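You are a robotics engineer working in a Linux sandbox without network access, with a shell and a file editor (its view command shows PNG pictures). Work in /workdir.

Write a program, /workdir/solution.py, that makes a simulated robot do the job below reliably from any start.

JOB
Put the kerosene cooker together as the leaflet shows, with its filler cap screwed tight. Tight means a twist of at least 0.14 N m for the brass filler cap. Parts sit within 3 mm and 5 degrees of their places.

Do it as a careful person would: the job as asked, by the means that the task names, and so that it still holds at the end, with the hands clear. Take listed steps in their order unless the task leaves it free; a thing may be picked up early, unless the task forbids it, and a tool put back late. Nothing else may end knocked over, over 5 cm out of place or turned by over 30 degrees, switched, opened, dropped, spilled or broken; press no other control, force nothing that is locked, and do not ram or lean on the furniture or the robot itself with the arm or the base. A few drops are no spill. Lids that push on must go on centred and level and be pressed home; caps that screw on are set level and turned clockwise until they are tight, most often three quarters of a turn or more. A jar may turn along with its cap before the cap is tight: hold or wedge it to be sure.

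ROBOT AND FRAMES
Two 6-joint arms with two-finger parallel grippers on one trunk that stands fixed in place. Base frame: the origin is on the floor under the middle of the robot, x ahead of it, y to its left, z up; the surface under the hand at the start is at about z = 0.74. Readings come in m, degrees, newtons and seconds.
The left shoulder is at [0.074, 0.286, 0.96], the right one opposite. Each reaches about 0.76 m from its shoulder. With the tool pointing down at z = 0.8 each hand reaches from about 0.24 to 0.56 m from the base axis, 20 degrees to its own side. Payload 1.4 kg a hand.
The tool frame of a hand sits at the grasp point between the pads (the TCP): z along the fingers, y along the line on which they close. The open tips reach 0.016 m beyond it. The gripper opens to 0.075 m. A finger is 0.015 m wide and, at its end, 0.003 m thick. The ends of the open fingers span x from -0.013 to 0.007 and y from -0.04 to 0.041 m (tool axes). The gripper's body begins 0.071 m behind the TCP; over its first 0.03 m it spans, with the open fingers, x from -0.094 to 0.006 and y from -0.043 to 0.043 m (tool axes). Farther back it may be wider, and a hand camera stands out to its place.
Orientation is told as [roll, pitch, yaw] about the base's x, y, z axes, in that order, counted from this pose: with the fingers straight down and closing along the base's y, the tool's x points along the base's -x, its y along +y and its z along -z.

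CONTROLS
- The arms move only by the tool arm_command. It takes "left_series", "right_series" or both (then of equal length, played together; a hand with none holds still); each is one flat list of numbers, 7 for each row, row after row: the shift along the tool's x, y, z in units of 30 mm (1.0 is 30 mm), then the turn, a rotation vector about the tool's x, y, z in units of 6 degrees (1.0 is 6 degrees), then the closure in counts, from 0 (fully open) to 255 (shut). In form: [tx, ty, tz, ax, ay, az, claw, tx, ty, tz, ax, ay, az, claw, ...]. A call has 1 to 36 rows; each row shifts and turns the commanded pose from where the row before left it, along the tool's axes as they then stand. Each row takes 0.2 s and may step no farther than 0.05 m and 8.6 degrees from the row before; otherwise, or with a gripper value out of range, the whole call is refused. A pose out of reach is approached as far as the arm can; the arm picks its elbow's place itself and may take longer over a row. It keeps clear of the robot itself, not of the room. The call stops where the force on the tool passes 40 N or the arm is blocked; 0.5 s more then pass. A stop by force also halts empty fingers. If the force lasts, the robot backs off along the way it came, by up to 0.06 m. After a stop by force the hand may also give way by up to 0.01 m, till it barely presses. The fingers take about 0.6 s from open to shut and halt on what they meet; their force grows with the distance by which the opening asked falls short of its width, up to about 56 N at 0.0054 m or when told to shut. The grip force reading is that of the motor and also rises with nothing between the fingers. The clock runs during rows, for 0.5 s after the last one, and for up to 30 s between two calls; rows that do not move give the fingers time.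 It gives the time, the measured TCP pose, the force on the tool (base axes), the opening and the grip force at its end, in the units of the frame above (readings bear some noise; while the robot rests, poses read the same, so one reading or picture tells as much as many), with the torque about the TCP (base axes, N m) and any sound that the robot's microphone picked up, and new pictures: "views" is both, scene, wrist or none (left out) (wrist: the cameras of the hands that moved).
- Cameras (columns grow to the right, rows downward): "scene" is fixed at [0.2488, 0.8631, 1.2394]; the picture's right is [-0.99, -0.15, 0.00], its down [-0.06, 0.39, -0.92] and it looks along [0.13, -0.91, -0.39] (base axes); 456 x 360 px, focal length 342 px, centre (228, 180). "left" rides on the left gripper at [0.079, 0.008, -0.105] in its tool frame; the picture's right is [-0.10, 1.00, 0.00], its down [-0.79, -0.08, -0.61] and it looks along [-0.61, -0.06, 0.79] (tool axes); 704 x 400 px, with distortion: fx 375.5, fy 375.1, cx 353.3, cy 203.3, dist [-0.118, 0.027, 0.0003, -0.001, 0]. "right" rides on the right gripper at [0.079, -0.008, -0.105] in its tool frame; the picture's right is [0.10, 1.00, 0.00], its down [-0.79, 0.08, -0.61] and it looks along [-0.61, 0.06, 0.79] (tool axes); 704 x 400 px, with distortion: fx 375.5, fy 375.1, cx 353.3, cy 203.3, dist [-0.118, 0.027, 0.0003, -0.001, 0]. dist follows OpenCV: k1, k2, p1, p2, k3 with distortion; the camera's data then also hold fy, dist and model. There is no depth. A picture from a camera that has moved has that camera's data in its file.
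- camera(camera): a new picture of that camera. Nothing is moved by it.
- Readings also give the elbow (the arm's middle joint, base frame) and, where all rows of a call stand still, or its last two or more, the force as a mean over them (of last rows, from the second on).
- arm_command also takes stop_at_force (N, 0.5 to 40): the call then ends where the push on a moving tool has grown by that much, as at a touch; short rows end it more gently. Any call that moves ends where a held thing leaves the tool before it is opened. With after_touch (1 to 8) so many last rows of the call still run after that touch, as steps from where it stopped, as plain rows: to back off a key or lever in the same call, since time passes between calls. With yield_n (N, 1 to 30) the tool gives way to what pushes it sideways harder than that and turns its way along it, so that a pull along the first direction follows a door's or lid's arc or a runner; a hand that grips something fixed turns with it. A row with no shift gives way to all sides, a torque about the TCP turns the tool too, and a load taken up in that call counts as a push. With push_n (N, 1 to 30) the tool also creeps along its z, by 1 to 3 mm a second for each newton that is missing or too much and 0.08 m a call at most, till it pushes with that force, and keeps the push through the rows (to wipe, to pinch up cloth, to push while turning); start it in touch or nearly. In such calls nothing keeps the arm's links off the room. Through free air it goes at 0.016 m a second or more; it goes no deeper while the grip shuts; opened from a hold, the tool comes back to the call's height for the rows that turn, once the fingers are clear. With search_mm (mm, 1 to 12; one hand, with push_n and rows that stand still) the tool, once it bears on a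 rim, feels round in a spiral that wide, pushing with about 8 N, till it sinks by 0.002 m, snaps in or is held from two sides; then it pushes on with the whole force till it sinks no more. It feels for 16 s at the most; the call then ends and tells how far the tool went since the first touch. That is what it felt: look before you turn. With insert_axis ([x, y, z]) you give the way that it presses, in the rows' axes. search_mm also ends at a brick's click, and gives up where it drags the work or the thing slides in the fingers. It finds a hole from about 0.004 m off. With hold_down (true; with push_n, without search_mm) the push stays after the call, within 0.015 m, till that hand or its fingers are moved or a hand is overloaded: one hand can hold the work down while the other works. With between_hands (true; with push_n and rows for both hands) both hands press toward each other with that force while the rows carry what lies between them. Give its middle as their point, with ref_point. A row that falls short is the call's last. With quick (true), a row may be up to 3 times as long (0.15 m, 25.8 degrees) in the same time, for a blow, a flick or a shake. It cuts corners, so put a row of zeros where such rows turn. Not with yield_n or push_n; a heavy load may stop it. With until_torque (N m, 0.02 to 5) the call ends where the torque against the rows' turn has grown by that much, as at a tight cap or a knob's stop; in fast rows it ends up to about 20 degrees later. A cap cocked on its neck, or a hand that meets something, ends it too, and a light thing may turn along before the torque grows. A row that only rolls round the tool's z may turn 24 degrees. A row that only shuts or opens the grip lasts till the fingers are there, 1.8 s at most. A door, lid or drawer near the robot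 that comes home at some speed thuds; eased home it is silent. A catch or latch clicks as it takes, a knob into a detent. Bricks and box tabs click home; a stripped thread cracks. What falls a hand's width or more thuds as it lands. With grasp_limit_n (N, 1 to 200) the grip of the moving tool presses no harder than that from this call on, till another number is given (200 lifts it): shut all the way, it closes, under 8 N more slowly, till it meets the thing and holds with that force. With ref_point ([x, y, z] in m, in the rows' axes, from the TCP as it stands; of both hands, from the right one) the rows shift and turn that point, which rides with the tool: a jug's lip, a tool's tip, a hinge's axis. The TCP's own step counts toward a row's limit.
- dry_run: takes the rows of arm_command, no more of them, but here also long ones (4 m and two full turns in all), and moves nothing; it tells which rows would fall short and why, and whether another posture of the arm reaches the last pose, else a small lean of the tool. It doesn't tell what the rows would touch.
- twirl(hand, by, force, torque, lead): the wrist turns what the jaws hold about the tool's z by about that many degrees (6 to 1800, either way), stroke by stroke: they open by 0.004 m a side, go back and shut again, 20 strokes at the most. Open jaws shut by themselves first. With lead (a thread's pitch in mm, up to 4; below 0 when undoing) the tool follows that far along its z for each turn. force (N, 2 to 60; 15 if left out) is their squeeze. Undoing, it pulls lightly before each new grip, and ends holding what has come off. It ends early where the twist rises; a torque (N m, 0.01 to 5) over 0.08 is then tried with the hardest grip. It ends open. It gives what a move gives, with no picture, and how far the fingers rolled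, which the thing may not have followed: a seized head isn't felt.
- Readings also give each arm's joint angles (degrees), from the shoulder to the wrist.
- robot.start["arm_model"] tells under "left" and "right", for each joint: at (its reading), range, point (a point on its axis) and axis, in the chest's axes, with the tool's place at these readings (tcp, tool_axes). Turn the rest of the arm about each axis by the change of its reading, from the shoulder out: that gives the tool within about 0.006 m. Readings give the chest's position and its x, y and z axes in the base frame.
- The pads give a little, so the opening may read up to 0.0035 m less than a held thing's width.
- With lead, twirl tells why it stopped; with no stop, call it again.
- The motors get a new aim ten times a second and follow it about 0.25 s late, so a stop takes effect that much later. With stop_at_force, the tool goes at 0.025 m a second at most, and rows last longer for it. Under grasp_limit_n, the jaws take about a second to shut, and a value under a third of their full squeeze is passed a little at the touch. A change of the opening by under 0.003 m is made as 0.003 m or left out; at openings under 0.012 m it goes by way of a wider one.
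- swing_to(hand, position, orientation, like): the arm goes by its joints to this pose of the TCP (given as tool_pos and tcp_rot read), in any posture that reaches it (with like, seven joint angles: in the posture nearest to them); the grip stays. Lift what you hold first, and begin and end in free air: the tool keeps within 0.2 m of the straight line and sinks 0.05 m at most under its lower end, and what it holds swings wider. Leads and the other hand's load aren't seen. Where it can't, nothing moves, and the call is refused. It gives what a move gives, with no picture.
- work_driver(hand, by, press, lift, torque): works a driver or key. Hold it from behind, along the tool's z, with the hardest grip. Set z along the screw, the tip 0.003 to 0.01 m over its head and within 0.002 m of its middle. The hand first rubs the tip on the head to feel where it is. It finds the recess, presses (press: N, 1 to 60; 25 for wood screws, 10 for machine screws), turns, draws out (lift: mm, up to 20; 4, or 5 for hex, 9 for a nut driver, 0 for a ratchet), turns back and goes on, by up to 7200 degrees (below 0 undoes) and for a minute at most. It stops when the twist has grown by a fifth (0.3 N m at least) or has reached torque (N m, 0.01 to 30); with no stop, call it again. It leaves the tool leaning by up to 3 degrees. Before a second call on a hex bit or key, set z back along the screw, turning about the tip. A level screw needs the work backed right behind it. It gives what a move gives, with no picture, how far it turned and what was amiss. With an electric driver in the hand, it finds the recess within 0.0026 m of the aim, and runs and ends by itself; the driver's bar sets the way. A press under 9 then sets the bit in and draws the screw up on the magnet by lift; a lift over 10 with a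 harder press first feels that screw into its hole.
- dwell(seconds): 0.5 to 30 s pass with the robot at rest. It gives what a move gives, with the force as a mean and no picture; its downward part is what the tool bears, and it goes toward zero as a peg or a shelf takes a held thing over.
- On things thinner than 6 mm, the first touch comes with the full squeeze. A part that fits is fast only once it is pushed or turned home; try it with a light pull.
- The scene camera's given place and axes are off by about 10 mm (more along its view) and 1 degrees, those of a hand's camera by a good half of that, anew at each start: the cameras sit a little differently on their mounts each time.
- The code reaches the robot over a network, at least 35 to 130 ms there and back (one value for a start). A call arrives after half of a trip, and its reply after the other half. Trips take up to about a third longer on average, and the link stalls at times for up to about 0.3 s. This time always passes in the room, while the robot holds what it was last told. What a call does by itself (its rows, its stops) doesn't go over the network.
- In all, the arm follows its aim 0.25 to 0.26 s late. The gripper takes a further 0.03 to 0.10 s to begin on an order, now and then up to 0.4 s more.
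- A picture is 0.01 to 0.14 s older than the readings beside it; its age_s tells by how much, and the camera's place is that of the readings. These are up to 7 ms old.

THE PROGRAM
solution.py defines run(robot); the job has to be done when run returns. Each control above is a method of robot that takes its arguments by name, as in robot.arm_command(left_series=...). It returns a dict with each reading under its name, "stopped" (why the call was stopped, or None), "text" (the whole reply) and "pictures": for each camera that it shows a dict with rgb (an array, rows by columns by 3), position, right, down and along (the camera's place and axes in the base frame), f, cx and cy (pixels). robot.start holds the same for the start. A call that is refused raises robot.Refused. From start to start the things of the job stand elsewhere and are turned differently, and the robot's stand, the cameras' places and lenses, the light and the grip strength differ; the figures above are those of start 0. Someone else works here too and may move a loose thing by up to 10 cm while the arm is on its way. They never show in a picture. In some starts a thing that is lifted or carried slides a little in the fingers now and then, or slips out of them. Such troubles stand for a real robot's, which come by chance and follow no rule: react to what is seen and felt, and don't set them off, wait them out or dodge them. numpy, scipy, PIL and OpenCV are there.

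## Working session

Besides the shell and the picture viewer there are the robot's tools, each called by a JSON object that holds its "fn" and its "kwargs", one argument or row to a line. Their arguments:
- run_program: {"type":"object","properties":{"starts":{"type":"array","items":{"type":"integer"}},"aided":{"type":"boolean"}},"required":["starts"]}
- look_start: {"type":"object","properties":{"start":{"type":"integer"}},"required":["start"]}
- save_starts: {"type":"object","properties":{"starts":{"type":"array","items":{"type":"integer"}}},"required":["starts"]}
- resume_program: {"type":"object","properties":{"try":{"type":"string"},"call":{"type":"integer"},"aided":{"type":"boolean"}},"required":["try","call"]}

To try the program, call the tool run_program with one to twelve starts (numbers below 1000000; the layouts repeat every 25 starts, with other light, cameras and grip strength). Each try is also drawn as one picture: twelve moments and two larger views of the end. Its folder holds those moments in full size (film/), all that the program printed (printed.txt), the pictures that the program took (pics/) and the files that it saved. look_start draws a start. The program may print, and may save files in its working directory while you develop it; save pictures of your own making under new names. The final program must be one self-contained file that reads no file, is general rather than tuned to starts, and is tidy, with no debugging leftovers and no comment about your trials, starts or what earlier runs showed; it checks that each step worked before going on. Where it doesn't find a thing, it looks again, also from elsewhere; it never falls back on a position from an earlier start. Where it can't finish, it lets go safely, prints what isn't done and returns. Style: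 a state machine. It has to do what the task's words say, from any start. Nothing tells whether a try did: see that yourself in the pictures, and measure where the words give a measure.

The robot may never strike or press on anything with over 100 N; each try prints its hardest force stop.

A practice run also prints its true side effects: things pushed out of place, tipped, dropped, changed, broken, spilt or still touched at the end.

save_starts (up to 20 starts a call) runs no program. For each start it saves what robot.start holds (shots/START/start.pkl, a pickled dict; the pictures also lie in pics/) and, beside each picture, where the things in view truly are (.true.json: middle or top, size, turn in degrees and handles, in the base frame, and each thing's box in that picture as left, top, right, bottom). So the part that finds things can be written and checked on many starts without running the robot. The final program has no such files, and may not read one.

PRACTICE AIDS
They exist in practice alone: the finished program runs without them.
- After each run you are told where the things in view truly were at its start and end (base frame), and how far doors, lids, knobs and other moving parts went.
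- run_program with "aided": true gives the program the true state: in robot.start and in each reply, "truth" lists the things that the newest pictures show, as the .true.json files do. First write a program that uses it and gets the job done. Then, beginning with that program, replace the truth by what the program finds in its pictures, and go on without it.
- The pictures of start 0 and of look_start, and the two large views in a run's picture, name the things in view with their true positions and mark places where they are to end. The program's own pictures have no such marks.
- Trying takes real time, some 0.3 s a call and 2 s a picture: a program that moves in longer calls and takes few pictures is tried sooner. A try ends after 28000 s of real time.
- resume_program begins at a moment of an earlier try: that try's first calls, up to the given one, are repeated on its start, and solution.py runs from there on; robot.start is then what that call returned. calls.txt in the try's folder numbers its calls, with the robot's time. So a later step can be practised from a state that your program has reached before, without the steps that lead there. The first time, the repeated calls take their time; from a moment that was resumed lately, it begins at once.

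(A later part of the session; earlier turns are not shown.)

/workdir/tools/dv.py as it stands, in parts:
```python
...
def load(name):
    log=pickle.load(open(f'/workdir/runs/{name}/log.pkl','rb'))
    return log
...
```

```bash
cd /workdir && cat src/f_plan.py src/g_search.py
```

```text
# ---------------------------------------------------------------- choosing views and grasps

PAD = np.array([-2.5, 0, 8]) * MM
PITCHES = np.array([-10, 0, 10, 20, 28, 36, 44, 52, 60]) * DEG
STEEP_PITCHES = np.array([-70, -60, -52, -44, -36, -20, 70, 80]) * DEG
ANY_WAY = np.arange(24) * 15 * DEG
FOUR_WAYS = np.arange(4) * 90 * DEG


class Hold:
    """How a kind of part is pinched and let down (mm from its foot, N, degrees).

    radius, bearing: where round its axis; tip: how low the fingers reach; thick: what lies between
    them; opening: the opening to come and go with; clear: how far over its seat it is free of other
    parts; lead: how far it goes down into its seat; tilts: how it can rest on a table.
    """

    def __init__(self, radius, tip, thick, opening, clear, lead, weight, tilts, bearing=0):
        self.radius, self.tip, self.thick = radius * MM, tip * MM, thick * MM
        self.opening, self.clear, self.lead = opening * MM, clear * MM, lead * MM
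        self.weight, self.tilts, self.bearing = weight, np.array(tilts) * DEG, bearing * DEG
        self.ways = FOUR_WAYS if bearing else ANY_WAY

    def grasp(self, pitch, hand=1):
        """The tool's pose in the part's frame."""
        below = max(8.5 * (np.cos(pitch) + np.sin(pitch)), 5.4 * np.cos(pitch) - 5.1 * np.sin(pitch))
        pads = pose(leaning(hand * np.pi / 2, pitch), (self.radius, 0, self.tip + below * MM))
        return spin(self.bearing) @ pads @ pose(at=-PAD * (pitch != 0, 1, 1))

    def grasps(self, pitches):
        return [self.grasp(pitch, hand) for pitch in pitches for hand in ((1, -1) if self.radius else (1,))]


HOLDS = {
    "cap": Hold(0, 3.5, 27, 44, 6, 6, 0.3, (0, 180, 90)),
    "burner": Hold(0, 56, 13.4, 32, 10, 10, 2.5, (0, 74, 144)),
    "inner sleeve": Hold(0, 62.5, 13.4, 32, 35, 9, 1, (0, 87)),
    "outer sleeve": Hold(37.2, 62, 2, 15, 79, 8, 0.7, (0, 90)),
    "jacket": Hold(48.4, 76, 2, 15, 79, 8, 1.6, (0, 90)),
    "leg": Hold(0, 112, 12.6, 28, 14, 14, 0.4, (90, 50)),
    "support": Hold(73.3, 2.5, 27.4, 42, 14, 14, 2.6, (0, 180), 45),
}


def strain(joints):
    """A cost for postures with a stretched elbow, a crooked wrist or a joint near its end."""
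    q = np.moveaxis(joints / DEG, -1, 0)
    spare = np.minimum(joints - JOINT_LOW, JOINT_HIGH - joints) / DEG
    return ((np.maximum(60 - q[2], 0) / 22) ** 2 + ((q[4] - 90) / 45) ** 2 + (q[5] / 90) ** 2
            + np.sum((np.maximum(14 - spare, 0) / 8) ** 2, -1))


def posture_costs(room, tools, heights, outward=UP, slack=0):
    """Cost of moving straight out from each of some tool poses, and back; inf if that can't be.

    slack: from 0 to 1, how much of the safety margins may be used up.
    """
    stack = np.array([pose(at=height * outward) @ tools for height in heights])
    joints = room.world.joints_for(room.side, stack)
    costs = np.full(len(tools), np.inf)
    fine = in_reach(room.side, joints, 2 * DEG * (1 - slack)).all(0)
    if fine.any():
        joints = joints[:, fine]
        gaps = room.clearance(joints.reshape(-1, 6)).reshape(len(heights), -1)
        tight = (np.maximum(1 - gaps / (6 * MM), 0) ** 2).mean(0) + np.maximum(1 - gaps[-1] / 0.015, 0) / 3
        costs[fine] = np.where(gaps.min(0) > (0.3 - 2 * slack) * MM, strain(joints).max(0) + 6 * tight, np.inf)
    return costs


def way_in(thing, frames, tools):
    """The direction from which the fingers come to a part, and from how far."""
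    if tilt_of(frames).max() < 45 * DEG:
        return frames[..., :3, 2], thing.shape.height - HOLDS[thing.kind].tip
    return -tools[..., :3, 2], 0.025


def reach_costs(room, thing, frames, grasp):
    """The cost of having the fingers at a loose part, for each of some poses of it."""
    outward, depth = way_in(thing, frames, frames @ grasp)
    return posture_costs(room, frames @ grasp, (0, 0.012, depth + 0.015), outward)


def best_seating(room, thing, seat, grasp, slack=0):
    """The cheapest turn of a part about its axis on its seat: (cost, pose)."""
    hold = HOLDS[thing.kind]
    frames, top = seat @ spin(hold.ways), max(hold.clear, thing.shape.height - hold.tip) + 0.015
    costs = posture_costs(room, frames @ grasp, (0, 0.012, top))
    if slack and not np.isfinite(costs.min()):
        costs = posture_costs(room, frames @ grasp, (0, 0.012, hold.clear + 0.008), slack=slack)
    return costs.min(), frames[costs.argmin()]


def takings(world, thing, frame):
    """The grasps by which a part at a pose can be taken: (cost, side, turned pose, grasp)."""
    hold, upright = HOLDS[thing.kind], tilt_of(frame) < 45 * DEG
    grasps = hold.grasps(PITCHES if upright else np.r_[PITCHES, STEEP_PITCHES])
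    if thing.kind == "cap" and not upright:
        grasps += [thing.shape.flipped(np.eye(4)) @ grasp for grasp in grasps]
    alike = [frame, thing.shape.flipped(frame)] if thing.kind == "leg" and not upright else [frame]
    for side in SIDES:
        room = Room(world, side, hold.opening, skip=[thing], alone=True)
        room.things.append((thing.shape, inverse(frame)))
        for grasp, either in itertools.product(grasps, alike):
            frames = either @ spin(hold.ways)
            costs = reach_costs(room, thing, frames, grasp)
            if np.isfinite(costs.min()):
                yield costs.min(), side, frames[costs.argmin()], grasp


def plan_seating(world, thing, frame, seat):
    """The best grasp to take a part straight to its seat, as in takings, or None."""
    rooms = {side: Room(world, side, HOLDS[thing.kind].opening, skip=[thing], alone=True) for side in SIDES}
    liked = (0 if thing.kind == "cap" else 20) * DEG
    plans = [(cost + best_seating(rooms[side], thing, seat, grasp)[0]
              + ((np.arcsin(grasp[2, 0]) - liked) / (30 * DEG)) ** 2, side, turned, grasp)
             for cost, side, turned, grasp in takings(world, thing, frame) if grasp[2, 2] < 0]
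    return min((plan for plan in plans if np.isfinite(plan[0])), key=lambda plan: plan[0], default=None)


def free_places(world, thing, side, grasp):
    """Poses on the bare board at which a hand can set a part down, standing or lying: (cost, pose)."""
    hold, shape, relief = HOLDS[thing.kind], thing.shape, Relief(world, [thing])
    spots = grid((0.26, -0.42), (0.5, 0.42), 0.04)
    near = spots[:, None] + grid((-1, -1), (1.01, 1.01), 0.1) * (shape.reach + 0.03)
    spots = spots[(abs(relief.at(near) - BOARD_TOP) < MM).all(1)]
    spots = spots[np.argsort(length(spots - SHOULDER[side][:2] * (1, 0.5) - (0.3, 0)))[:8]]
    room = Room(world, side, hold.opening, skip=[thing], alone=True)
    tilts = (0, 9, -9) + (90, -90, 100, -100) * (thing.kind in ("cap", "leg", "outer sleeve", "jacket"))
    for tilt in tilts if len(spots) else ():
        lying = abs(tilt) > 45
        lean = pose(turn((1, 0, 0), tilt * DEG)) @ spin(-np.arctan2(grasp[1, 1], grasp[0, 1]))
        frames = pose(at=np.c_[spots, np.zeros(len(spots))]) @ spin(ANY_WAY)[:, None] @ lean
        frames = shift(z=MM) @ relief.lower(shape, frames.reshape(-1, 4, 4))
        costs = reach_costs(room, thing, frames, grasp) + (tilt % 90 > 0) + 4 * (lying != (thing.kind == "leg"))
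        for sector in np.array_split(np.arange(len(frames)), 12 if lying else 1):
            best = sector[costs[sector].argmin()]
            if np.isfinite(costs[best]):
                yield costs[best], frames[best]


def onward_cost(world, thing, place, seat):
    """The cost of taking a part to its seat after it has come to rest at a place."""
    stands = tilt_of(place) < 45 * DEG and thing.kind != "leg"
    axis = UP if stands else unit(place[:3, 2] * (1, 1, 0) + 1e-6)
    rested = pose(swing(place[:3, 2], axis) @ place[:3, :3], place[:3, 3])
    plan = plan_seating(world, thing, Relief(world, [thing]).lower(thing.shape, rested), seat)
    return plan[0] if plan else np.inf


def best_stopover(world, thing, seat, options):
    """Of options that begin with a cost and end with a place, one from which a part gets to its seat."""
    options = sorted(options, key=lambda option: option[0])[:100]
    totals = ((option[0] + onward_cost(world, thing, option[-1], seat), option) for option in options)
    good = list(itertools.islice((pair for pair in totals if np.isfinite(pair[0])), 8))
    return min(good, key=lambda pair: pair[0], default=(0, None))[1]


def plan_detour(world, thing, seat):
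    """A grasp and a place to set a part down first, so that it can then go to its seat."""
    option = best_stopover(world, thing, seat, [
        (cost + more, side, turned, grasp, place)
        for cost, side, turned, grasp in takings(world, thing, world.frame_of(thing))
        for more, place in free_places(world, thing, side, grasp)])
    if option is None:
        raise Trouble(f"no grasp takes the {thing.kind} to its place")
    return option


def plan_strokes(world, cap, seat):
    """The arm and grasp to screw the cap with, the bearing at which strokes begin, and their length."""
    hold, plans = HOLDS["cap"], []
    for side, pitch in itertools.product(SIDES, np.array([0, 8, 16]) * DEG):
        room, grasp = Room(world, side, hold.opening, skip=[cap], alone=True), hold.grasp(pitch)
        costs = posture_costs(room, seat @ spin(-ANY_WAY) @ grasp, (0, 0.012, 0.035))
        for count in range(4, 11):
            worst = np.max([np.roll(costs, -k) for k in range(count + 1)], 0)
            plans.append((worst.min() + 10 / count + 5 * pitch, side, grasp, -ANY_WAY[worst.argmin()],
                          ANY_WAY[count]))
    cost, *plan = min(plans, key=lambda plan: plan[0])
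    if not np.isfinite(cost):
        raise Trouble("no hand can turn the cap")
    return plan


def viewpoint(world, side, marks, distance, elevation=45 * DEG, facing=None, across=(), spent=(),
              ignore=(), swept=()):
    """Joint readings from which a camera sees marks well.

    facing: the side to see them from; across: bearings not to look along; spent: places of the camera
    to keep away from; ignore: things that do not count as being in the way; swept: readings that the
    other arm will pass.
    """
    chance, count, middle = world.chance, 5000, marks.mean(0)
    bearing, rise = chance.uniform(-np.pi, np.pi, count), chance.uniform(8 * DEG, 80 * DEG, count)
    far = distance * np.exp(chance.uniform(-0.25, 0.7, count))
    ray = np.c_[np.cos(rise) * np.cos(bearing), np.cos(rise) * np.sin(bearing), -np.sin(rise)]
    rot = (turn(UP, bearing) @ turn((0, -1, 0), np.pi / 2 - rise) @ turn(UP, chance.normal(0, 0.35, count))
           @ turn((1, 0, 0), chance.normal(0, 0.3, count)) @ turn((0, 1, 0), chance.uniform(0.35, 0.7, count))
           @ DOWN)
    eyes = middle - far[:, None] * ray
    joints = world.joints_for(side, pose(rot, eyes - rot @ world.eye(side)[:3, 3]))
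    cost = (3 * np.log(far / distance) ** 2 + ((rise - elevation) / 0.6) ** 2 + 0.25 * strain(joints)
            + 0.7 * length((joints - world.joints[side]) * JOINT_COST)
            + sum(2.5 * np.cos(bearing - other) ** 2 for other in across)
            + sum(4 * np.exp(-(angle_between(-ray, eye - middle) / 0.45) ** 2) for eye in spent))
    cost += 0 if facing is None else (angle_between(-ray, facing) / 0.45) ** 2
    order = [k for k in np.argsort(cost) if np.isfinite(cost[k])]
    room = Room(world, side)
    other = room.other
    room.other = np.vstack([other] + [arm_balls(world, other_side(side), passed) for passed in swept])
    order = list(itertools.islice(
        (k for k in order if in_reach(side, joints[k], 3 * DEG) and room.clearance(joints[[k]]) > 0.022), 130))
    if not order:
        raise Trouble(f"no place for the {side} camera")
    sight = Sight(world.lens[side])
    world.cover_hand(sight, side, inverse(world.eye(side)), 8)
    screens = [(thing.shape, inverse(world.frame_of(thing))) for thing in world.known()
               if thing not in ignore and thing.parent != side]
    for k in order:
        camera = world.camera(side, joints[k])
        eye = camera[:3, 3]
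        seen = sight.shows(carry(inverse(camera), marks), 15)
        for shape, back in screens:
            seen &= ~shape.hides(carry(back, marks), carry(back, eye))
        way, balls = unit(marks - eye), other[:, :3] - eye
        nearest = np.clip(way @ balls.T, 0, length(marks - eye)[:, None] - 0.03)
        seen &= (length(nearest[..., None] * way[:, None] - balls) > other[:, 3]).all(1)
        cost[k] += 8 * (1 - seen.mean())
    return joints[order[cost[order].argmin()]]


# ---------------------------------------------------------------- finding things

# Hue and its tolerance (degrees), and the ranges of saturation and of brightness.
TEAL, BRASS = (186, 24, 0.3, 1, 0.08, 1), (42, 9, 0.45, 1, 0.1, 1)
DARK, GREY = (0, 180, 0, 0.35, 0, 0.4), (0, 180, 0, 0.35, 0, 1)
TINTS = {"drum": TEAL, "tank": TEAL, "neck": BRASS, "cap": BRASS, "inner sleeve": DARK,
         "support": DARK, "burner": GREY, "leg": GREY, "board": (0, 180, 0, 0.3, 0.3, 1),
         "jacket": (-2, 12, 0.5, 1, 0.08, 1), "outer sleeve": (32, 12, 0.3, 1, 0, 0.7)}
WORK_AREA = np.array([(0.17, -0.66), (0.72, 0.66)])
CELL = 2 * MM
ON_LEVEL, ASKEW = spread(3, 3, 0.3, 0.2, 0.2, 3), spread(3, 3, 3, 4, 4, 4)
IN_SEAT = spread(1.2, 1.2, 1.2, 1, 1, 1)


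def tinted(view, kind):
    """How nearly each pixel, or one beside it, has the colour of a kind of thing."""
    hue, within, pale, rich, dark, bright = TINTS[kind]
    h, s, v = np.moveaxis(cv2.cvtColor(view.colour / 255, cv2.COLOR_RGB2HSV), -1, 0)
    beyond = np.max([abs((h - hue + 180) % 360 - 180) / within - 1, (pale - s) / 0.2, (s - rich) / 0.2,
                     (dark - v) / 0.1, (v - bright) / 0.2], 0)
    return cv2.dilate(cv2.blur(np.clip(1 - 2 * beyond, 0, 1), (3, 3)), np.ones((5, 5)))


def tilt_of(frame):
    return np.arccos(np.clip(frame[..., 2, 2], -1, 1))


def grid(low, high, step):
    return np.dstack(np.meshgrid(*(np.arange(a, b, step) for a, b in zip(low, high)))).reshape(-1, 2)


class Relief:
    """The height of the table and of the things on it."""

    def __init__(self, world, skip=()):
        self.spots = grid(*WORK_AREA, CELL)
        self.heights = np.full(len(self.spots), TABLE_TOP)
        self.size = np.round((self.spots[-1] - self.spots[0]) / CELL).astype(int) + 1
        for thing in world.known():
            if thing not in skip:
                self.add(thing.shape, world.frame_of(thing))

    def add(self, shape, frame):
        near = length(self.spots - carry(frame, shape.middle)[:2]) < shape.reach
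        above = carry(inverse(frame), np.c_[self.spots[near], np.full(near.sum(), 1.2)])
        drop = shape.first_hit(above, np.tile(-frame[2, :3], (len(above), 1)))
        self.heights[near] = np.maximum(self.heights[near], 1.2 - drop)

    def at(self, points):
        cell = np.clip(np.round((points[..., :2] - self.spots[0]) / CELL).astype(int), 0, self.size - 1)
        return self.heights[cell[..., 1] * self.size[0] + cell[..., 0]]

    def lower(self, shape, frames):
        """The poses, let down till the part touches."""
        balls = shape.balls[:: len(shape.balls) // 80 + 1]
        points = carry(frames, balls[:, :3])
        frames = frames.copy()
        frames[..., 2, 3] -= (points[..., 2] - balls[:, 3] - self.at(points)).min(-1)
        return frames


class Search:
    """Looks for things in several views at once, past those that are known."""

    def __init__(self, world, views):
        self.world, self.views, self.chance = world, views, world.chance
        self.relief = Relief(world)
        self.depths = [view.depth.copy() for view in views]
        self.tints, self.tint_kind = [], None
        for thing in world.known():
            if thing.kind != "board":
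                self.screen(thing.shape, world.frame_of(thing))

    def place(self, thing, frame, parent=None):
        """Enters a thing that was found into the estimate; with a parent, it sits in a seat on that."""
        ground = self.relief.at(carry(frame, thing.shape.balls[:, :3]))
        level = parent is None and np.sin(tilt_of(frame)) < 0.04 and np.ptp(ground) < MM
        if level:
            frame = pose(swing(frame[:3, 2], UP * np.sign(frame[2, 2])) @ frame[:3, :3], frame[:3, 3])
            frame = self.relief.lower(thing.shape, frame)
        self.world.put(thing, frame, ON_LEVEL if level else IN_SEAT if parent else ASKEW, parent)
        thing.missed = 0
        self.relief.add(thing.shape, frame)
        self.screen(thing.shape, frame)

    def screen(self, shape, frame):
        """Marks what a thing hides in each view."""
        for view, depth in zip(self.views, self.depths):
            back, rays = inverse(frame) @ view.camera, view.lens.coarse_rays
            ways = unit(rays) @ back[:3, :3].T
            near = length(np.cross(shape.middle - back[:3, 3], ways)) < shape.reach
            far = np.full(len(rays), 9, np.float32)
            far[near] = shape.first_hit(np.tile(back[:3, 3], (near.sum(), 1)), ways[near]) / length(rays[near])
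            far = cv2.erode(far.reshape(len(depth) // 2, -1), np.ones((3, 3)))
            np.minimum(depth, far.repeat(2, 0).repeat(2, 1), out=depth)

    def rate(self, kind, frames, blur):
        """How well the views bear out a thing at each pose; by colour alone without a blur."""
        total, count = self.evidence(kind, frames, blur)
        return total.sum(0) / (count.sum(0) + 0.35)

    def witnesses(self, kind, frame, least):
        """How many views, each by itself, give a pose some score."""
        total, count = self.evidence(kind, frame[None], 2)
        return np.sum(total > least * (count + 0.1))

    def evidence(self, kind, frames, blur):
        """For each view and pose, how much of the thing is borne out and how much should show."""
        shape = SHAPES[kind]
        if kind != self.tint_kind:
            self.tints, self.tint_kind = [tinted(view, kind) for view in self.views], kind
        totals, counts = np.zeros((2, len(self.views), len(frames)))
        for view, depth, tint, total, count in zip(self.views, self.depths, self.tints, totals, counts):
            local = inverse(view.camera) @ frames
            middle = carry(local, shape.middle)
            near = np.nonzero((middle[:, 2] > 0.08 - shape.reach) & (
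                abs(middle[:, :2]) < (1.15, 0.62) * middle[:, 2:] + 1.5 * shape.reach).all(1))[0]
            for part in np.array_split(near, len(near) // 2000 + 1) if len(near) else ():
                points, tangents = shape.sketches(inverse(local[part])[:, :3, 3])
                seen = carry(local[part], points)
                pixels = view.lens.project(seen)
                row, column, inside = view.place(pixels)
                shown = inside & (seen[..., 2] > 0.05) & (seen[..., 2] < depth[row, column])
                marks = tint[row, column]
                if blur:
                    along = view.lens.project(carry(local[part], points + 1e-4 * tangents)) - pixels
                    marks = marks * (view.support(pixels, along, blur) + 0.1) - 0.1
                weight = np.minimum(0.35 / length(middle[part]), 1) ** 2
                total[part] += weight * (marks * shown).mean(1)
                count[part] += weight * shown.mean(1)
        return totals, counts

    def strew(self, kind, spots, tilt=0.0):
        """Poses at rest over spots, with a tilt and any heading."""
        shape = SHAPES[kind]
        rot = turn(UP, self.chance.uniform(-np.pi, np.pi, len(spots))) @ turn((1, 0, 0), tilt)
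        return self.relief.lower(shape, pose(rot, np.c_[spots, np.zeros(len(spots))] - rot @ shape.middle))

    def improve(self, kind, frames, tilting=True):
        """The best pose, and its score, from ever finer trials round the best of some poses."""
        shape = SHAPES[kind]
        for blur, kept, step in ((4, 30, 5 * MM), (4, 14, 4 * MM), (2, 7, 2 * MM), (2, 3, MM), (2, 1, 0)):
            perched = np.clip(carry(frames, shape.middle)[:, 2] - shape.reach - BOARD_TOP, 0, 0.1)
            scores = self.rate(kind, frames, blur) - 0.02 * (abs(np.sin(2 * tilt_of(frames))) > 0.01) - perched
            marks, order, best = carry(frames, shape.middle + np.eye(3) * shape.reach), np.argsort(-scores), []
            while len(order) and len(best) < kept:
                best.append(order[0])
                order = order[length(marks[order] - marks[order[0]]).max(1) > 2 * step]
            frames = np.repeat(frames[best], 900 // len(best), 0)
            moves = self.chance.normal(size=(len(frames), 5)) * step * self.chance.random((len(frames), 1)) * 2
            moves[:: 900 // len(best)] = 0
            moves[:, 3:] *= tilting * (self.chance.random((len(frames), 1)) < 0.5)
            rot = Rotation.from_rotvec(moves[:, [3, 4, 2]] / shape.reach).as_matrix() @ frames[:, :3, :3]
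            middle = carry(frames, shape.middle) + moves[:, :3] * (1, 1, 0)
            frames = pose(rot, middle - rot @ shape.middle)
            frames = frames if kind == "board" else self.relief.lower(shape, frames)
        return scores[best[0]], frames[0]

    def find(self, kind, tilts=(0,), around=None):
        """The best pose of a part at rest, anywhere or round a place, and its score."""
        spots = grid(*WORK_AREA, 7 * MM) if around is None else grid(around[:2] - 0.15, around[:2] + 0.15, 4 * MM)
        trials = [self.strew(kind, np.tile(spots, (4 if np.sin(tilt) > 0.1 else 1, 1)), tilt) for tilt in tilts]
        return max((self.improve(kind, frames) for frames in trials), key=lambda found: found[0])

    def unseen(self, around=None):
        """Points in the likeliest patch that the views have shown least."""
        spots = grid(*WORK_AREA, 0.02)
        spots = np.c_[spots, self.relief.at(spots) + 0.01]
        seen = sum((view.shows(local, 12, depth) * np.minimum(0.35 / length(local), 1) ** 2
                    for view, depth in zip(self.views, self.depths)
                    for local in [carry(inverse(view.camera), spots)]), np.zeros(len(spots)))
        likely = 0.15 + (spots[:, 2] > BOARD_TOP)
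        if around is not None:
            likely = likely + 30 * np.exp(-(length(spots[:, :2] - around[:2]) / 0.12) ** 2)
        likely = likely * np.exp(-4 * seen)
        patches = np.exp(-(length(spots[:, None] - spots) / 0.11) ** 2) * likely
        patch = patches[patches.sum(1).argmax()]
        return self.chance.choice(spots, 30, p=patch / patch.sum())

    def find_drum(self):
        """The tank by its colour, which asks little of the cameras' poses."""
        spots = grid(*WORK_AREA, 10 * MM)
        frames = pose(at=np.c_[spots, np.full(len(spots), BOARD_TOP)])
        scores = self.rate("drum", frames, None)
        return scores.max(), frames[scores.argmax()]

    def find_neck(self, drum):
        """The tank's pose, turned so that its neck is where it shows."""
        frames = drum @ spin(np.arange(360) * DEG)
        scores = self.rate("neck", frames @ shift(*np.multiply(NECK + (55,), MM)), 4)
        return scores.max(), frames[scores.argmax()]

    def find_board(self):
        """The board lies along the table, with its rack at either end."""
        place = self.chance.uniform((0.3, -0.25, BOARD_TOP), (0.58, 0.25, BOARD_TOP), (12000, 3))
        yaw = self.chance.choice((-90, 90), len(place)) + self.chance.normal(0, 4, len(place))
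        frames = pose(turn(UP, yaw * DEG), place)
        best = frames[np.argsort(-self.rate("board", frames, 4))[:6]]
        slides = pose(at=np.outer(np.arange(-0.3, 0.3, 0.005), (1, 0, 0)))
        frames = (best[:, None, None] @ slides[:, None] @ spin(np.array([0, np.pi]))).reshape(-1, 4, 4)
        return self.improve("board", frames, tilting=False)
```

```bash
cd /workdir && cp -r src bak/src4 && for f in hook.py dv.py r6.py r7.py ed.py seg.sh tr.sh l1.py; do echo "=== $f"; cat tools/$f; done; ls tools runs
```

```text
=== hook.py


# ======== development harness
import pickle, time as _time, traceback
np.set_printoptions(precision=1,suppress=True,linewidth=200)
_print=print;_F=[]
def dprint(*a,**k):
    if not _F: _F.append(open('dev.txt','w'))
    _print(*a,file=_F[0],flush=True)
PICS=[];TRUTH={};_U=spread(1,1,1,1,1,1);NOTES=[]
def kind_of(name):
    for k in('inner sleeve','outer sleeve','tank','burner','jacket','leg','support','cap','board'):
        if k in name: return k
def tframe(t):
    k=kind_of(t['name']);return k,pose(turn(UP,t['yaw']*DEG),[*t['centre'][:2],.752 if k=='board' else t['foot_top_z'][0]])
class Spy:
    def __init__(s,r): s.r=r;s.start=r.start;s.n=0;s.truth=r.start.get('truth');s.last=r.start;s.pic=None;s.Refused=r.Refused
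    def __getattr__(s,name):
        def call(**k):
            r=getattr(s.r,name)(**k);s.n+=1
            if name=='camera': s.truth=r.get('truth');s.pic=r['pictures'][k['camera']]
            elif 'clock' in r:
                s.last=r
                if r.get('stopped'): dprint('  STOP',s.n,r['stopped']);NOTES.append('STOP%d'%s.n)
                snd=[l for l in r['text'].split('\n') if 'sound' in l.lower() or 'heard' in l.lower()]
                if snd: dprint('  SOUND',s.n,snd);NOTES.append('SND%d'%s.n)
            return r
        return call
def terr(c,thing):
    """estimate less truth, both relative to the tank"""
    w=c.world;T=[t for t in SPY.truth or [] if kind_of(t['name'])==thing.kind]
    for t in SPY.truth or []:
        if kind_of(t['name'])=='tank': TRUTH['tank']=tframe(t)[1]
    if not T or c.tank.base is None or 'tank' not in TRUTH: return ''
    if thing.base is None: return f"{thing.kind} lost: "+str([(t['centre'],t['tilt']) for t in T])
    F=inverse(w.frame_of(c.tank))@w.frame_of(thing);m=carry(F,(0,0,thing.shape.height/2))
    t=min(T,key=lambda t:length(carry(inverse(TRUTH['tank']),t['centre'])-m));tm=carry(inverse(TRUTH['tank']),t['centre'])
    return f"| true {tm*1e3} tilt {t['tilt']} yaw {t['yaw']} err {(m-tm)*1e3} est tilt {angle_between(F[:3,2],UP)/DEG:.1f}"
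def dump(w): return (w.state.copy(),w.cover.astype(np.float32),[(t.kind,t.base,t.parent if not isinstance(t.parent,Thing) else w.things.index(t.parent)) for t in w.things])
_snap=Crew.snap
def snap(c,side,focus=None):
    w=c.world;pre=dump(w)
    view=_snap(c,side,focus);pic=dict(SPY.pic);pic['rgb']=cv2.imencode('.png',pic['rgb'])[1]
    pic['rgb']=np.frombuffer(pic['rgb'].tobytes(),np.uint8)
    PICS.append(dict(side=side,pic=pic,truth=SPY.truth,joints=dict(w.joints),width=dict(w.width),pre=pre,call=SPY.n,cam=w.camera(side),frames=[(t.kind,w.frame_of(t)) for t in w.known()],focus=focus and w.things.index(focus),scores={w.things.index(t):s for t,s in view.scores.items()}))
    o=''
    if c.part.base is not None and c.tank.base is not None and length(np.array(c.offset(c.step)[:2]))<.12: a,h,k=c.offset(c.step);o=f'off {a*1e3:.1f} {h*1e3:.1f} {k/DEG:.1f}'
    dprint(f'  p{len(PICS)-1} c{SPY.n} {side[0]} w{w.width[side]*1e3:.1f}',' '.join('%s%.0f'%(t.kind[:3].upper() if t is c.part else t.kind[:1],100*s) for t,s in view.scores.items()),o,terr(c,c.part))
    return view
Crew.snap=snap
def _wrap(name):
    f=getattr(Job,name)
    def g(c,*a,**k):
        dprint(f'{name} [{c.part.kind}] c{SPY.n} t{SPY.last["clock"]:.0f} cpu{_time.process_time():.0f} {c.arm.side} q{c.arm.joints/DEG}',*[x.kind for x in a if isinstance(x,Thing)])
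        try: return f(c,*a,**k)
        except Trouble as e:
            if not getattr(e,'told',0): e.told=1;dprint('  TROUBLE',e);NOTES.append(f'c{SPY.n}:{str(e)[4:28]}')
            raise
    setattr(Job,name,g)
for _n in 'survey seek approach pick put_aside carry_over align lower release check take_cap inspect recover finish'.split(): _wrap(_n)
_ps=plan_strokes
def plan_strokes(*a):
    r=_ps(*a);dprint('  strokes',r[0],'pitch %.0f first %.0f span %.0f'%(np.arccos(-r[1][2,2])/DEG,r[2]/DEG,r[3]/DEG));return r
_sweep=Arm.sweep
def sweep(a,tools,push=0.):
    _sweep(a,tools,push)
_un=View.unevenness
def un(v,p):
    r=_un(v,p);dprint('   uneven',r);return r
View.unevenness=un
_behind=Arm.behind
def behind(a):
    r=_behind(a)
    if r>4*DEG: dprint('  BEHIND',SPY.n,a.side,'aim',a.aim/DEG,'at',a.joints/DEG,'tcp',a.tool[:3,3]*1e3,'F',a.reply[a.side+'_contact_force'],a.reply['text'][:200].replace(chr(10),' '));NOTES.append('BH%d'%SPY.n)
    return r
Arm.behind=behind
_stroke=Job.stroke
def stroke(c,sq,*a):
    r=_stroke(c,sq,*a);dprint(f'   stroke c{SPY.n} sq{sq}',r);return r
Job.stroke=stroke
def run(robot):
    global SPY
    SPY=Spy(robot);c=Job(SPY)
    try: globals().get('experiment',Job.run)(c)
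    except Exception: dprint(traceback.format_exc());_print(traceback.format_exc()[-400:])
    finally:
        _print(f'c{SPY.n} p{len(PICS)} t{SPY.last["clock"]:.0f} cpu{_time.process_time():.0f}',NOTES)
        pickle.dump(dict(start=dict(robot.start),pics=PICS),open('log.pkl','wb'))
=== dv.py
import sys,pickle,json,time;sys.path.insert(0,'/workdir')
from lib import *
np.set_printoptions(precision=2,suppress=True,linewidth=200)
def montage(ims,cols,name):
    h=max(i.shape[0] for i in ims);w=max(i.shape[1] for i in ims)
    ims=[cv2.copyMakeBorder(i,0,h-i.shape[0],0,w-i.shape[1],0) for i in ims]
    while len(ims)%cols: ims.append(np.zeros_like(ims[0]))
    cv2.imwrite(name,np.vstack([np.hstack(ims[i:i+cols]) for i in range(0,len(ims),cols)]))
def overlay(w,view,things=None,scale=1,text='',mask=True):
    im=(255*(view.colour[...,::-1].clip(0,255)/255.)**.8).astype(np.uint8)
    if mask:
        e=cv2.Canny((view.depth<5).astype(np.uint8)*255,50,100)>0;im[e]=(255,128,0)
    im=cv2.resize(im,None,fx=scale,fy=scale,interpolation=cv2.INTER_CUBIC)
    for t in things or w.known():
        e=w.outline(view,t)
        if not len(e): continue
        F=inverse(w.camera(view.side,view.joints))@w.frame_of(t);uv,_=e.drawn(view.lens,F);_,off,ww=view.match(e,F,3)
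        for u,o,k in zip(uv,off,ww): cv2.circle(im,(int(((u[0]+.5)*scale-.5)*8),int(((u[1]+.5)*scale-.5)*8)),6,(0,255,0) if k>0 and abs(o)<1 else (255,0,255),-1,cv2.LINE_AA,3)
    im=im[::-1,::-1].copy();cv2.putText(im,text,(3,14),0,.45,(0,255,255),1);return im
def kind_of(name):
    for k in('inner sleeve','outer sleeve','tank','burner','jacket','leg','support','cap','board'):
        if k in name: return k
def true_scene(start):
    out={}
    for c in['scene','left','right']:
        for t in json.load(open(f'/workdir/shots/{start}/pics/000_{c}.true.json'))['things']:
            k=kind_of(t['name'])
            if k: out[k,tuple(t['centre'])]=(k,pose(turn(UP,t['yaw']*DEG),[*t['centre'][:2],.752 if k=='board' else t['foot_top_z'][0]]))
    return list(out.values())

def rebuild(log,k,post=True):
    """the world as it stood at picture k"""
    p=log['pics'][k];w=World(log['start']);state,cover,things=p['pre']
    for kind,base,parent in things: w.add(kind)
    for t,(kind,base,parent) in zip(w.things,things): t.base=base;t.parent=w.things[parent] if isinstance(parent,int) else parent
    w.state=state.copy();w.cover=cover.astype(float);w.cover=(w.cover+w.cover.T)/2+1e-11*np.eye(len(state));w.joints=dict(p['joints']);w.width=dict(p['width']);w.floor=TABLE_TOP
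    v=View(p['pic'],p['side'],w.joints[p['side']].copy());w.cover_robot(v)
    sc=w.observe(v) if post else None
    return w,v,sc

def load(name):
    log=pickle.load(open(f'/workdir/runs/{name}/log.pkl','rb'))
    return log
def pic(p):
    q=dict(p['pic'])
    if q['rgb'].ndim<3 or q['rgb'].shape[0]>1000: q['rgb']=cv2.imdecode(q['rgb'],1)
    return q
def rebuild(log,k,post=True):
    """the world as it stood at picture k"""
    p=log['pics'][k];w=World(log['start']);state,cover,things=p['pre']
    for kind,base,parent in things: w.add(kind)
    for t,(kind,base,parent) in zip(w.things,things): t.base=base;t.parent=w.things[parent] if isinstance(parent,int) else parent
    w.state=state.copy();w.cover=cover.astype(float);w.cover=(w.cover+w.cover.T)/2+1e-11*np.eye(len(state));w.joints=dict(p['joints']);w.width=dict(p['width'])
    v=View(pic(p),p['side'],w.joints[p['side']].copy());w.cover_robot(v);v.camera=w.camera(v.side)
    if post:
        w.observe(v)
        if p.get('focus') is not None: w.follow(v,w.things[p['focus']])
    return w,v,v.scores
=== r6.py
# r6.py run:k ... : small overlays
from dv import *
ims=[];logs={}
for a in sys.argv[1:]:
    r,k=a.split(':');k=int(k)
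    if r not in logs: logs={r:load(r)}
    w,v,sc=rebuild(logs[r],k);ims.append(overlay(w,v,text=f'{r[-7:]} {k} '+' '.join('%s%.0f'%(t.kind[0],100*s) for t,s in sc.items())))
montage(ims,2,'/workdir/v/a.png')
=== r7.py
# r7.py run:k[:kind] ... : zoomed overlays round the focus part (raw | overlay)
from dv import *
ims=[];logs={}
for a in sys.argv[1:]:
    r,k,*rest=a.split(':');k=int(k)
    if r not in logs: logs={r:load(r)}
    w,v,sc=rebuild(logs[r],k);p=logs[r]['pics'][k]
    th=w.things[int(rest[0])] if rest else ([t for t in w.things if t.parent in SIDES] or [w.things[p['focus']]])[0]
    uv=v.lens.project(carry(inverse(w.camera(v.side))@w.frame_of(th),th.shape.balls[:,:3]));uv=np.clip(uv,0,v.lens.size)
    c=(uv.min(0)+uv.max(0))/2;h=max(np.ptp(uv,axis=0).max()/2+15,40);s=350/(2*h)
    M=np.array([[-s,0,175+s*c[0]],[0,-s,175+s*c[1]]]);im=cv2.warpAffine((255*(v.colour[...,::-1].clip(0,255)/255.)**.8).astype(np.uint8),M,(350,350),flags=cv2.INTER_CUBIC);ov=im.copy()
    for t in w.known():
        e=w.outline(v,t)
        if not len(e): continue
        F=inverse(w.camera(v.side))@w.frame_of(t);u,_=e.drawn(v.lens,F);_,off,ww=v.match(e,F,3)
        for x,o,q in zip(u@M[:,:2].T+M[:,2],off,ww):
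            if abs(x).max()<2000: cv2.circle(ov,(int(x[0]*8),int(x[1]*8)),8,((0,255,0) if t is th else (255,255,0)) if q>0 and abs(o)<1 else (255,0,255),-1,cv2.LINE_AA,3)
    cv2.putText(ov,f'{r[-7:]} {k} {100*sc.get(th,-1):.0f}',(3,14),0,.45,(0,255,255),1);ims.append(np.hstack([im,ov]))
montage(ims,2,'/workdir/v/a.png')
=== ed.py
def sub(p,*pairs):
    p='/workdir/'+p;s=open(p).read()
    for a,b in pairs:
        assert s.count(a)==1,(p,a,s.count(a));s=s.replace(a,b)
    open(p,'w').write(s)
def between(p,a,b,new):
    p='/workdir/'+p;s=open(p).read();assert s.count(a)==1,(p,a,s.count(a));i=s.index(a);j=s.index(b,i+len(a)) if b else len(s)
    open(p,'w').write(s[:i]+new+s[j:])
=== seg.sh
#!/bin/bash
# seg.sh run from_call to_call
awk -v a=$2 -v b=$3 '{if (match($0,/ c[0-9]+ /)) n=substr($0,RSTART+2,RLENGTH-3)+0} n>=a && n<=b' /workdir/runs/$1/dev.txt | sed 's/ cpu[0-9]*//; s/ est tilt/ et/; s/  */ /g' | cut -c1-${4:-170}
=== tr.sh
#!/bin/bash
# tr.sh run [before] : context of each trouble
f=/workdir/runs/$1/dev.txt
grep -B${2:-6} -A${3:-0} "TROUBLE\|Traceback" $f | sed 's/ cpu[0-9]*//; s/ q\[.*\]//; s/ est tilt/ et/; s/  */ /g' | cut -c1-${4:-170}
=== l1.py
from dv import *
log=load('021_start18');k=max(i for i,p in enumerate(log['pics']) if p['call']<=661);w,v,_=rebuild(log,k)
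for t in w.things: print(t.kind,None if t.base is None else (w.frame_of(t)[:3,3]*1e3,w.frame_of(t)[:3,2]))
leg=[t for t in w.things if t.kind=='leg' and tilt_of(w.frame_of(t))>1][0];tank=w.things[0]
seats=[w.frame_of(tank)@shift(x*MM,y*MM,.057) for x,y,_ in SOCKETS]
T=list(takings(w,leg,w.frame_of(leg)))
for c,s,tu,g in T: print('%.1f'%c,s,'rel pitch %.0f'%(np.arctan2(-g[1,2],-g[2,2])/DEG),'tool z',(tu@g)[:3,2],'places',len(list(free_places(w,leg,s,g))))
for side in SIDES:
    room=Room(w,side,.028,skip=[leg],alone=True)
    print(side,{p:round(float(best_seating(room,leg,seats[1] if seats[1][0,3]>.5 and seats[1][1,3]>.1 else [s for s in seats if s[0,3]>.5 and s[1,3]>.1][0],HOLDS['leg'].grasp(p*DEG))[0]),1) for p in(10,20,28,36,44,52,60,70,80)})
runs:
002_start1
003_start0
004_start0
005_start0
005_start5
005_start7
006_start0
007_start0
008_start0
009_start0
010_start0
011_start0
012_start0
013_start0
014_start1
014_start10
014_start2
014_start3
014_start4
014_start5
014_start6
014_start7
014_start8
014_start9
015_start11
015_start13
015_start15
015_start17
015_start18
015_start19
016_start0
016_start5
016_start7
017_start7
018_start0
018_start1
018_start11
018_start18
018_start2
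018_start3
018_start4
018_start7
019_start1
020_start17
021_start0
021_start1
021_start10
021_start14
021_start18
021_start2
022_start1

tools:
base.py
c1.py
c2.py
c3.py
dev.txt
dv.py
e1.py
ed.py
f1.py
f2.py
f3.py
fake.py
h1.py
h2.py
h3.py
hook.py
hook0.py
kin0.py
l1.py
log.pkl
m1.py
mont.py
off.py
p1.py
p2.py
p3.py
r1.py
r2.py
r3.py
r4.py
r5.py
r6.py
r7.py
refit.py
s1.py
seg.sh
sfm.py
shapes.py
t1.py
t2.py
t3.py
t4.py
t5.py
t6.py
t7.py
t8.py
tr.sh
vis.py
x0.py
x1.py
x2.py
x3.py
x4.py
x5.py
```

```bash
cd /workdir && cat tools/fake.py; cat tools/s1.py
```

```text
"""kinematic stand-in for the robot, to catch plain bugs before a real try"""
import sys,pickle,json,time;sys.path.insert(0,'/workdir')
import numpy as np, solution as S
from scipy.spatial.transform import Rotation
class Fake:
    class Refused(Exception): pass
    def __init__(s,st):
        s.start=pickle.load(open(f'/workdir/shots/{st}/start.pkl','rb'));T={}
        for c in['scene','left','right']:
            for t in json.load(open(f'/workdir/shots/{st}/pics/000_{c}.true.json'))['things']: T[t['name'],tuple(t['centre'])]=t
        import glob
        for d in glob.glob(f'/workdir/runs/01[45]_start{st}'):
            T={}
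            for p in pickle.load(open(d+'/log.pkl','rb'))['pics']:
                for t in p['truth']: T[t['name'],tuple(np.round(t['centre'],2))]=t
        s.T0=list(T.values());s.T={k:S.read_pose(s.start,k) for k in S.SIDES};s.w={k:.075 for k in S.SIDES};s.t=0;s.job=None;s.sw=0
        s.M={k:S.inverse(s.T[k])@S.camera_pose(s.start['pictures'][k]) for k in S.SIDES}
    def reply(s):
        r=dict(s.start,clock=round(s.t,1),text='',stopped=None)
        for k in S.SIDES: r[k+'_tool_pos']=s.T[k][:3,3];r[k+'_tcp_rot']=Rotation.from_matrix(s.T[k][:3,:3]@S.DOWN).as_euler('xyz',degrees=True);r[k+'_width']=s.w[k];r[k+'_moment']=[0,0,.25*(s.sw>3)]
        return r
    def arm_command(s,**k):
        c=s.job
        if k.get('grasp_limit_n',200)<100:
            s.sw+=1
            if s.sw==3: c.part.base=S.shift(z=-.004)@c.part.base
        for side in S.SIDES:
            for r in np.reshape(k.get(side+'_series',[]),(-1,7)):
                assert np.linalg.norm(r[:3])*.03<=.05 and np.linalg.norm(r[3:6])*6<=8.6
                s.T[side]=s.T[side]@S.nudge(np.r_[r[:3]*.03,r[3:6]*6*S.DEG]);s.w[side]=max(.075*(1-r[6]/255),c.step.hold.thick*(side==c.arm.side));s.t+=.2
        s.t+=.5;return s.reply()
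    def camera(s,camera):
        C=s.T[camera]@s.M[camera];p=dict(s.start['pictures'][camera],position=C[:3,3],right=C[:3,0],down=C[:3,1],along=C[:3,2]);p['rgb']=p['rgb'][:]*0+100
        return dict(pictures={camera:p})
def seeded(c):
    w=c.world;left=list(w.things);srch=S.Search(w,[])
    for t in sorted(R.T0,key=lambda t:('board' not in t['name'],t['centre'][0])):
        k=S.kind_of(t['name'])
        if k:
            th=next(x for x in left if x.kind==k);left.remove(th);F=S.tframe(t)[1]
            if t['tilt']==180: F=th.shape.flipped(F)
            elif t['tilt']:
                R_=S.spin(S.ANY_WAY)@S.pose(S.turn((1,0,0),t['tilt']*S.DEG))@S.spin(t['yaw']*S.DEG)@S.pose(at=-th.shape.middle);C=S.pose(at=t['centre'])@R_;L=S.Relief(w).lower(th.shape,C);F=L[L[:,2,3].argmin()]
            w.put(th,F,S.ON_LEVEL)
    for th in left: print('missing',th.kind);w.put(th,S.shift(.4,-.3,.752),S.ON_LEVEL)


    for side in S.SIDES: c.park(side)
    return c.next_step
def observe(w,view,things=None): view.camera=w.camera(view.side);view.scores={t:1 for t in w.known()}
_lose=S.World.lose
def lose(w,t):
    if t.base is not None: t.F=w.frame_of(t)
    _lose(w,t)
def seek(c,t,views=()):
    F=t.F;ax=S.UP if S.tilt_of(F)<.8 else S.unit(F[:3,2]*(1,1,0));c.world.put(t,S.Relief(c.world).lower(t.shape,S.pose(S.swing(F[:3,2],ax)@F[:3,:3],F[:3,3])),S.ON_LEVEL);print('  set at',F[:3,3]*1e3,S.tilt_of(F)/S.DEG)
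def experiment(c): R.job=c;c.run()
_pick=S.Job.pick
def pick(c):
    out.append(f'{c.part.kind[:3]}:{c.arm.side[0]}{np.arctan2(np.hypot(*c.grasp[:2,2]),-c.grasp[2,2])/S.DEG:.0f}');return _pick(c)
if __name__=='__main__':
    S.World.observe=observe;S.Arm.effort=lambda *a:0;S.World.fit_fingers=lambda *a:1;S.Job.survey=seeded;S.Job.seek=seek;S.World.lose=lose;S.experiment=experiment;S.Job.pick=pick
    S.pickle=type('p',(),dict(dump=lambda *a:0))
    for st in sys.argv[1:]: t=time.time();R=Fake(int(st));out=[];S.NOTES.clear();S.PICS.clear();print('==',st);S.run(R);print(*out,'cpu %.0f'%(time.time()-t))
# change of the in-hand pose from picture to picture, in the pads' frame
from dv import *
np.set_printoptions(precision=1)
for name in sys.argv[1:]:
    log=load(name);prev={};out=[]
    for k,p in enumerate(log['pics']):
        now={i:(kind,b) for i,(kind,b,par) in enumerate(p['pre'][2]) if par in SIDES}
        for i,(kind,b) in now.items():
            if i in prev:
                t=twist_of(shift(*-PAD)@b@inverse(prev[i][1])@shift(*PAD));first=prev[i][2]
                if (length(t[:3])>2.2*MM or length(t[3:])>2.2*DEG): out.append(f"p{k-1}{log['pics'][k-1]['side'][0]}#{first} {kind[:3]} {t[:3]*1e3}{t[3:]/DEG}".replace('  ',' '))
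        prev={i:(kind,b,prev[i][2]+1 if i in prev else 0) for i,(kind,b) in now.items()}
    print(name,*out,sep='\n   ')
```

```bash
cd /workdir && ls runs/021_start2 runs/022_start1; head -c 1500 runs/022_start1/calls.txt; echo; grep -l "out of reach" runs/*/calls.txt runs/*/printed.txt runs/*/dev.txt 2>/dev/null; cat tools/x5.py; cut -c1-400 runs/022_start1/dev.txt | tail -20
```

```text
runs/021_start2:
calls.txt
dev.txt
film
film.png
log.pkl
pics
printed.txt
solution.py

runs/022_start1:
calls.txt
dry.pkl
film
film.png
printed.txt
solution.py
1 2.7 s arm_command
2 6.5 s arm_command
3 10.9 s arm_command
4 11.7 s arm_command
5 11.7 s camera
6 14.5 s arm_command
7 15.3 s arm_command
8 15.4 s camera
9 20.1 s arm_command
10 20.8 s arm_command
11 20.9 s camera
12 23.5 s arm_command
13 24.3 s arm_command
14 24.4 s camera
15 26.6 s arm_command
16 27.4 s arm_command
17 27.5 s camera
18 29.7 s arm_command
19 30.5 s arm_command
20 30.6 s camera
21 32.4 s arm_command
22 36.8 s arm_command
23 37.6 s arm_command
24 37.6 s camera
25 40.5 s arm_command
26 41.2 s arm_command
27 41.3 s camera
28 45.9 s arm_command
29 46.7 s arm_command
30 46.8 s camera
31 49.5 s arm_command
32 50.3 s arm_command
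33 50.4 s camera
34 52.6 s arm_command
35 53.4 s arm_command
36 53.4 s camera
37 55.7 s arm_command
38 56.5 s arm_command
39 56.6 s camera
40 58.4 s arm_command
41 93.4 s arm_command
42 94.2 s arm_command
43 94.2 s camera
44 106.3 s arm_command
45 107.0 s arm_command
46 107.1 s camera
47 108.0 s camera
48 118.6 s arm_command
49 119.4 s arm_command
50 119.4 s camera
51 124.9 s arm_command
52 128.5 s arm_command
53 128.6 s camera
54 132.4 s arm_command
55 136.0 s arm_command
56 139.6 s arm_command
57 145.0 s arm_command
58 145.1 s camera
59 147.2 s arm_command
60 148.8 s arm_command
61 153.0 s arm_command
62 153.1 s camera
63 156.7 s arm_command
64 159.7 s arm_command
65 165.1 s arm_command
66 165.2 s camera
67 169.6 s arm_command
68 173.6 s arm_command
69 175.1 s arm_command
70 176.1 s arm_command
71 180.7 s arm_command
72 186.1 s arm_comman
runs/022_start1/printed.txt

import pickle
def rows_to(side,a,b):
    t=twist_of(inverse(chain(side,a)[0])@chain(side,b)[0])
    return [*(t[:3]/.03),*(t[3:]/(6*DEG)),255]
def run(robot):
    np.set_printoptions(precision=1,suppress=True,linewidth=200)
    r=robot.arm_command(left_series=[0,0,0,0,0,0,255])
    Q={s:solve_joints(s,read_pose(r,s)) for s in SIDES};print({s:Q[s]/DEG for s in Q})
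    goal=np.array([-66.7,16.1,100,74,53.4,-97.4])*DEG
    path=np.linspace(Q['left'],goal,30)
    d=robot.dry_run(left_series=[float(x) for a,b in zip(path,path[1:]) for x in rows_to('left',a,b)])
    print({k:v for k,v in d.items() if k!='pictures'})
    rng=np.random.default_rng(0);out=[]
    while len(out)<400:
        q=rng.uniform((-75,-30,40,-20,40,-110),(-20,60,140,84,140,110))*DEG
        T=chain('left',q)[0]
        if not in_reach('left',q,3*DEG) or T[2,3]<.84 or T[0,3]<.15: continue
        path=np.linspace(Q['left'],q,12)
        if not in_reach('left',path,DEG).all(): continue
        try: d=robot.dry_run(left_series=[float(x) for a,b in zip(path,path[1:]) for x in rows_to('left',a,b)])
        except robot.Refused as e: continue
        out.append((path,{k:v for k,v in d.items() if k!='pictures'}))
    pickle.dump((Q,out),open('dry.pkl','wb'))
    path=np.linspace(Q['left'],goal,34)
    r=robot.arm_command(left_series=[float(x) for a,b in zip(path,path[1:]) for x in rows_to('left',a,b)])
    print(r['text'][:1500]);print(list(r))
    for k in range(2):
        r=robot.arm_command(left_series=[0,0,0,0,0,0,255]);print(solve_joints('left',read_pose(r,'left'))/DEG)
    path=path[::-1]
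    r=robot.arm_command(left_series=[float(x) for a,b in zip(path,path[1:]) for x in rows_to('left',a,b)])
    print('back',solve_joints('left',read_pose(r,'left'))/DEG)cut: runs/022_start1/dev.txt: No such file or directory
```

```bash
cd /workdir && cut -c1-700 runs/022_start1/printed.txt | head -40; python3 -c "
import pickle,collections
Q,out=pickle.load(open('runs/022_start1/dry.pkl','rb'))
c=collections.Counter(o[1]['text'][:160] for o in out)
for k,v in c.most_common(6): print(v,k)
"
```

```text
{'left': array([ 33.4,  -8. , 106.8,  65.8,  92.6,   8.5]), 'right': array([ 39.1,  53.7,  52.9,  70.3,  82.6, -63.9])}
{'stopped': None, 'text': 'left hand would fall short: row 28, 29 (row 28: the arm would meet the other arm; short by 0.016 m and 2.0 degrees; no clear posture reaches the last pose from here; it does with the tool turned by [-11.0, -5.0, -9.0] degrees about the base axes)', 'left hand would fall short': 'row 28, 29 (row 28: the arm would meet the other arm; short by 0.016 m and 2.0 degrees; no clear posture reaches the last pose from here; it does with the tool turned by [-11.0, -5.0, -9.0] degrees about the base axes)'}
clock: 409.2
left_tool_pos: [0.2584, 0.0714, 0.934]
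left_tcp_rot: [9.9, -32.2, 25.3]
left_contact_force: [-0.4, 1.6, -0.6]
left_moment: [-0.04, 0.07, -0.01]
left_width: 0.0
left_grip_force: 33.3
left_joint angles: [59.1, 14.1, 0.0, 100.4, 73.7, 122.6, 89.6]
left_elbow: [0.103, 0.228, 1.2161]
left hand out of reach, approached as far as the arm can: row 31 (row 31: the arm would meet the other arm; short by 0.005 m and 1.0 degrees)
right_tool_pos: [0.4427, -0.0118, 0.8593]
right_tcp_rot: [0.4, -8.0, 103.2]
right_contact_force: [0.6, 0.6, -0.2]
right_moment: [-0.01, 0.01, 0.02]
right_width: 0.0446
right_grip_force: 0.0
right_joint angles: [39.1, 53.7, 0.0, 52.9, 70.3, 82.6, -63.9]
right_elbow: [0.2409, -0.153, 1.116]
left joints allow a turn about the tool's z of: [0.0, -20.0]
chest position: [0.0, 0.0, 0.9599]
chest axes: [[1.0, 0.0, 0.0], [0.0, 1.0, 0.0], [0.0, 0.0, 1.0]]
['stopped', 'text', 'clock', 'left_tool_pos', 'left_tcp_rot', 'left_contact_force', 'left_moment', 'left_width', 'left_grip_force', 'left_joint angles', 'left_elbow', 'left hand out of reach, approached as far as the arm can', 'right_tool_pos', 'right_tcp_rot', 'right_contact_force', 'right_moment', 'right_width', 'right_grip_force', 'right_joint angles', 'right_elbow', "left joints allow a turn about the tool's z of", 'chest position', 'chest axes', 'pictures']
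[-59.1  14.1 100.3  73.7  57.4 -89.6]
[-59.1  14.1 100.3  73.7  57.4 -89.6]
back [34.3  1.3 96.9 70.6 89.1  8.2]
249 every row is in reach
2 left hand would fall short: row 7, 8, 9, 10, 11 (row 7: the arm would meet the other arm; short by 0.004 m and 1.0 degrees; no clear posture reaches the last po
2 left hand would fall short: row 11 (row 11: the arm would meet the other arm; short by 0.039 m and 5.0 degrees; no clear posture reaches the last pose from here
2 left hand would fall short: row 9, 10, 11 (row 9: the arm would meet the other arm; short by 0.058 m and 14.0 degrees; no clear posture reaches the last pose fr
2 left hand would fall short: row 7, 8, 9, 10, 11 (row 7: the arm would meet the other arm; short by 0.005 m and 1.0 degrees; no clear posture reaches the last po
1 left hand would fall short: row 10, 11 (row 10: the arm would meet the other arm; short by 0.035 m and 8.0 degrees; no clear posture reaches the last pose from 
```

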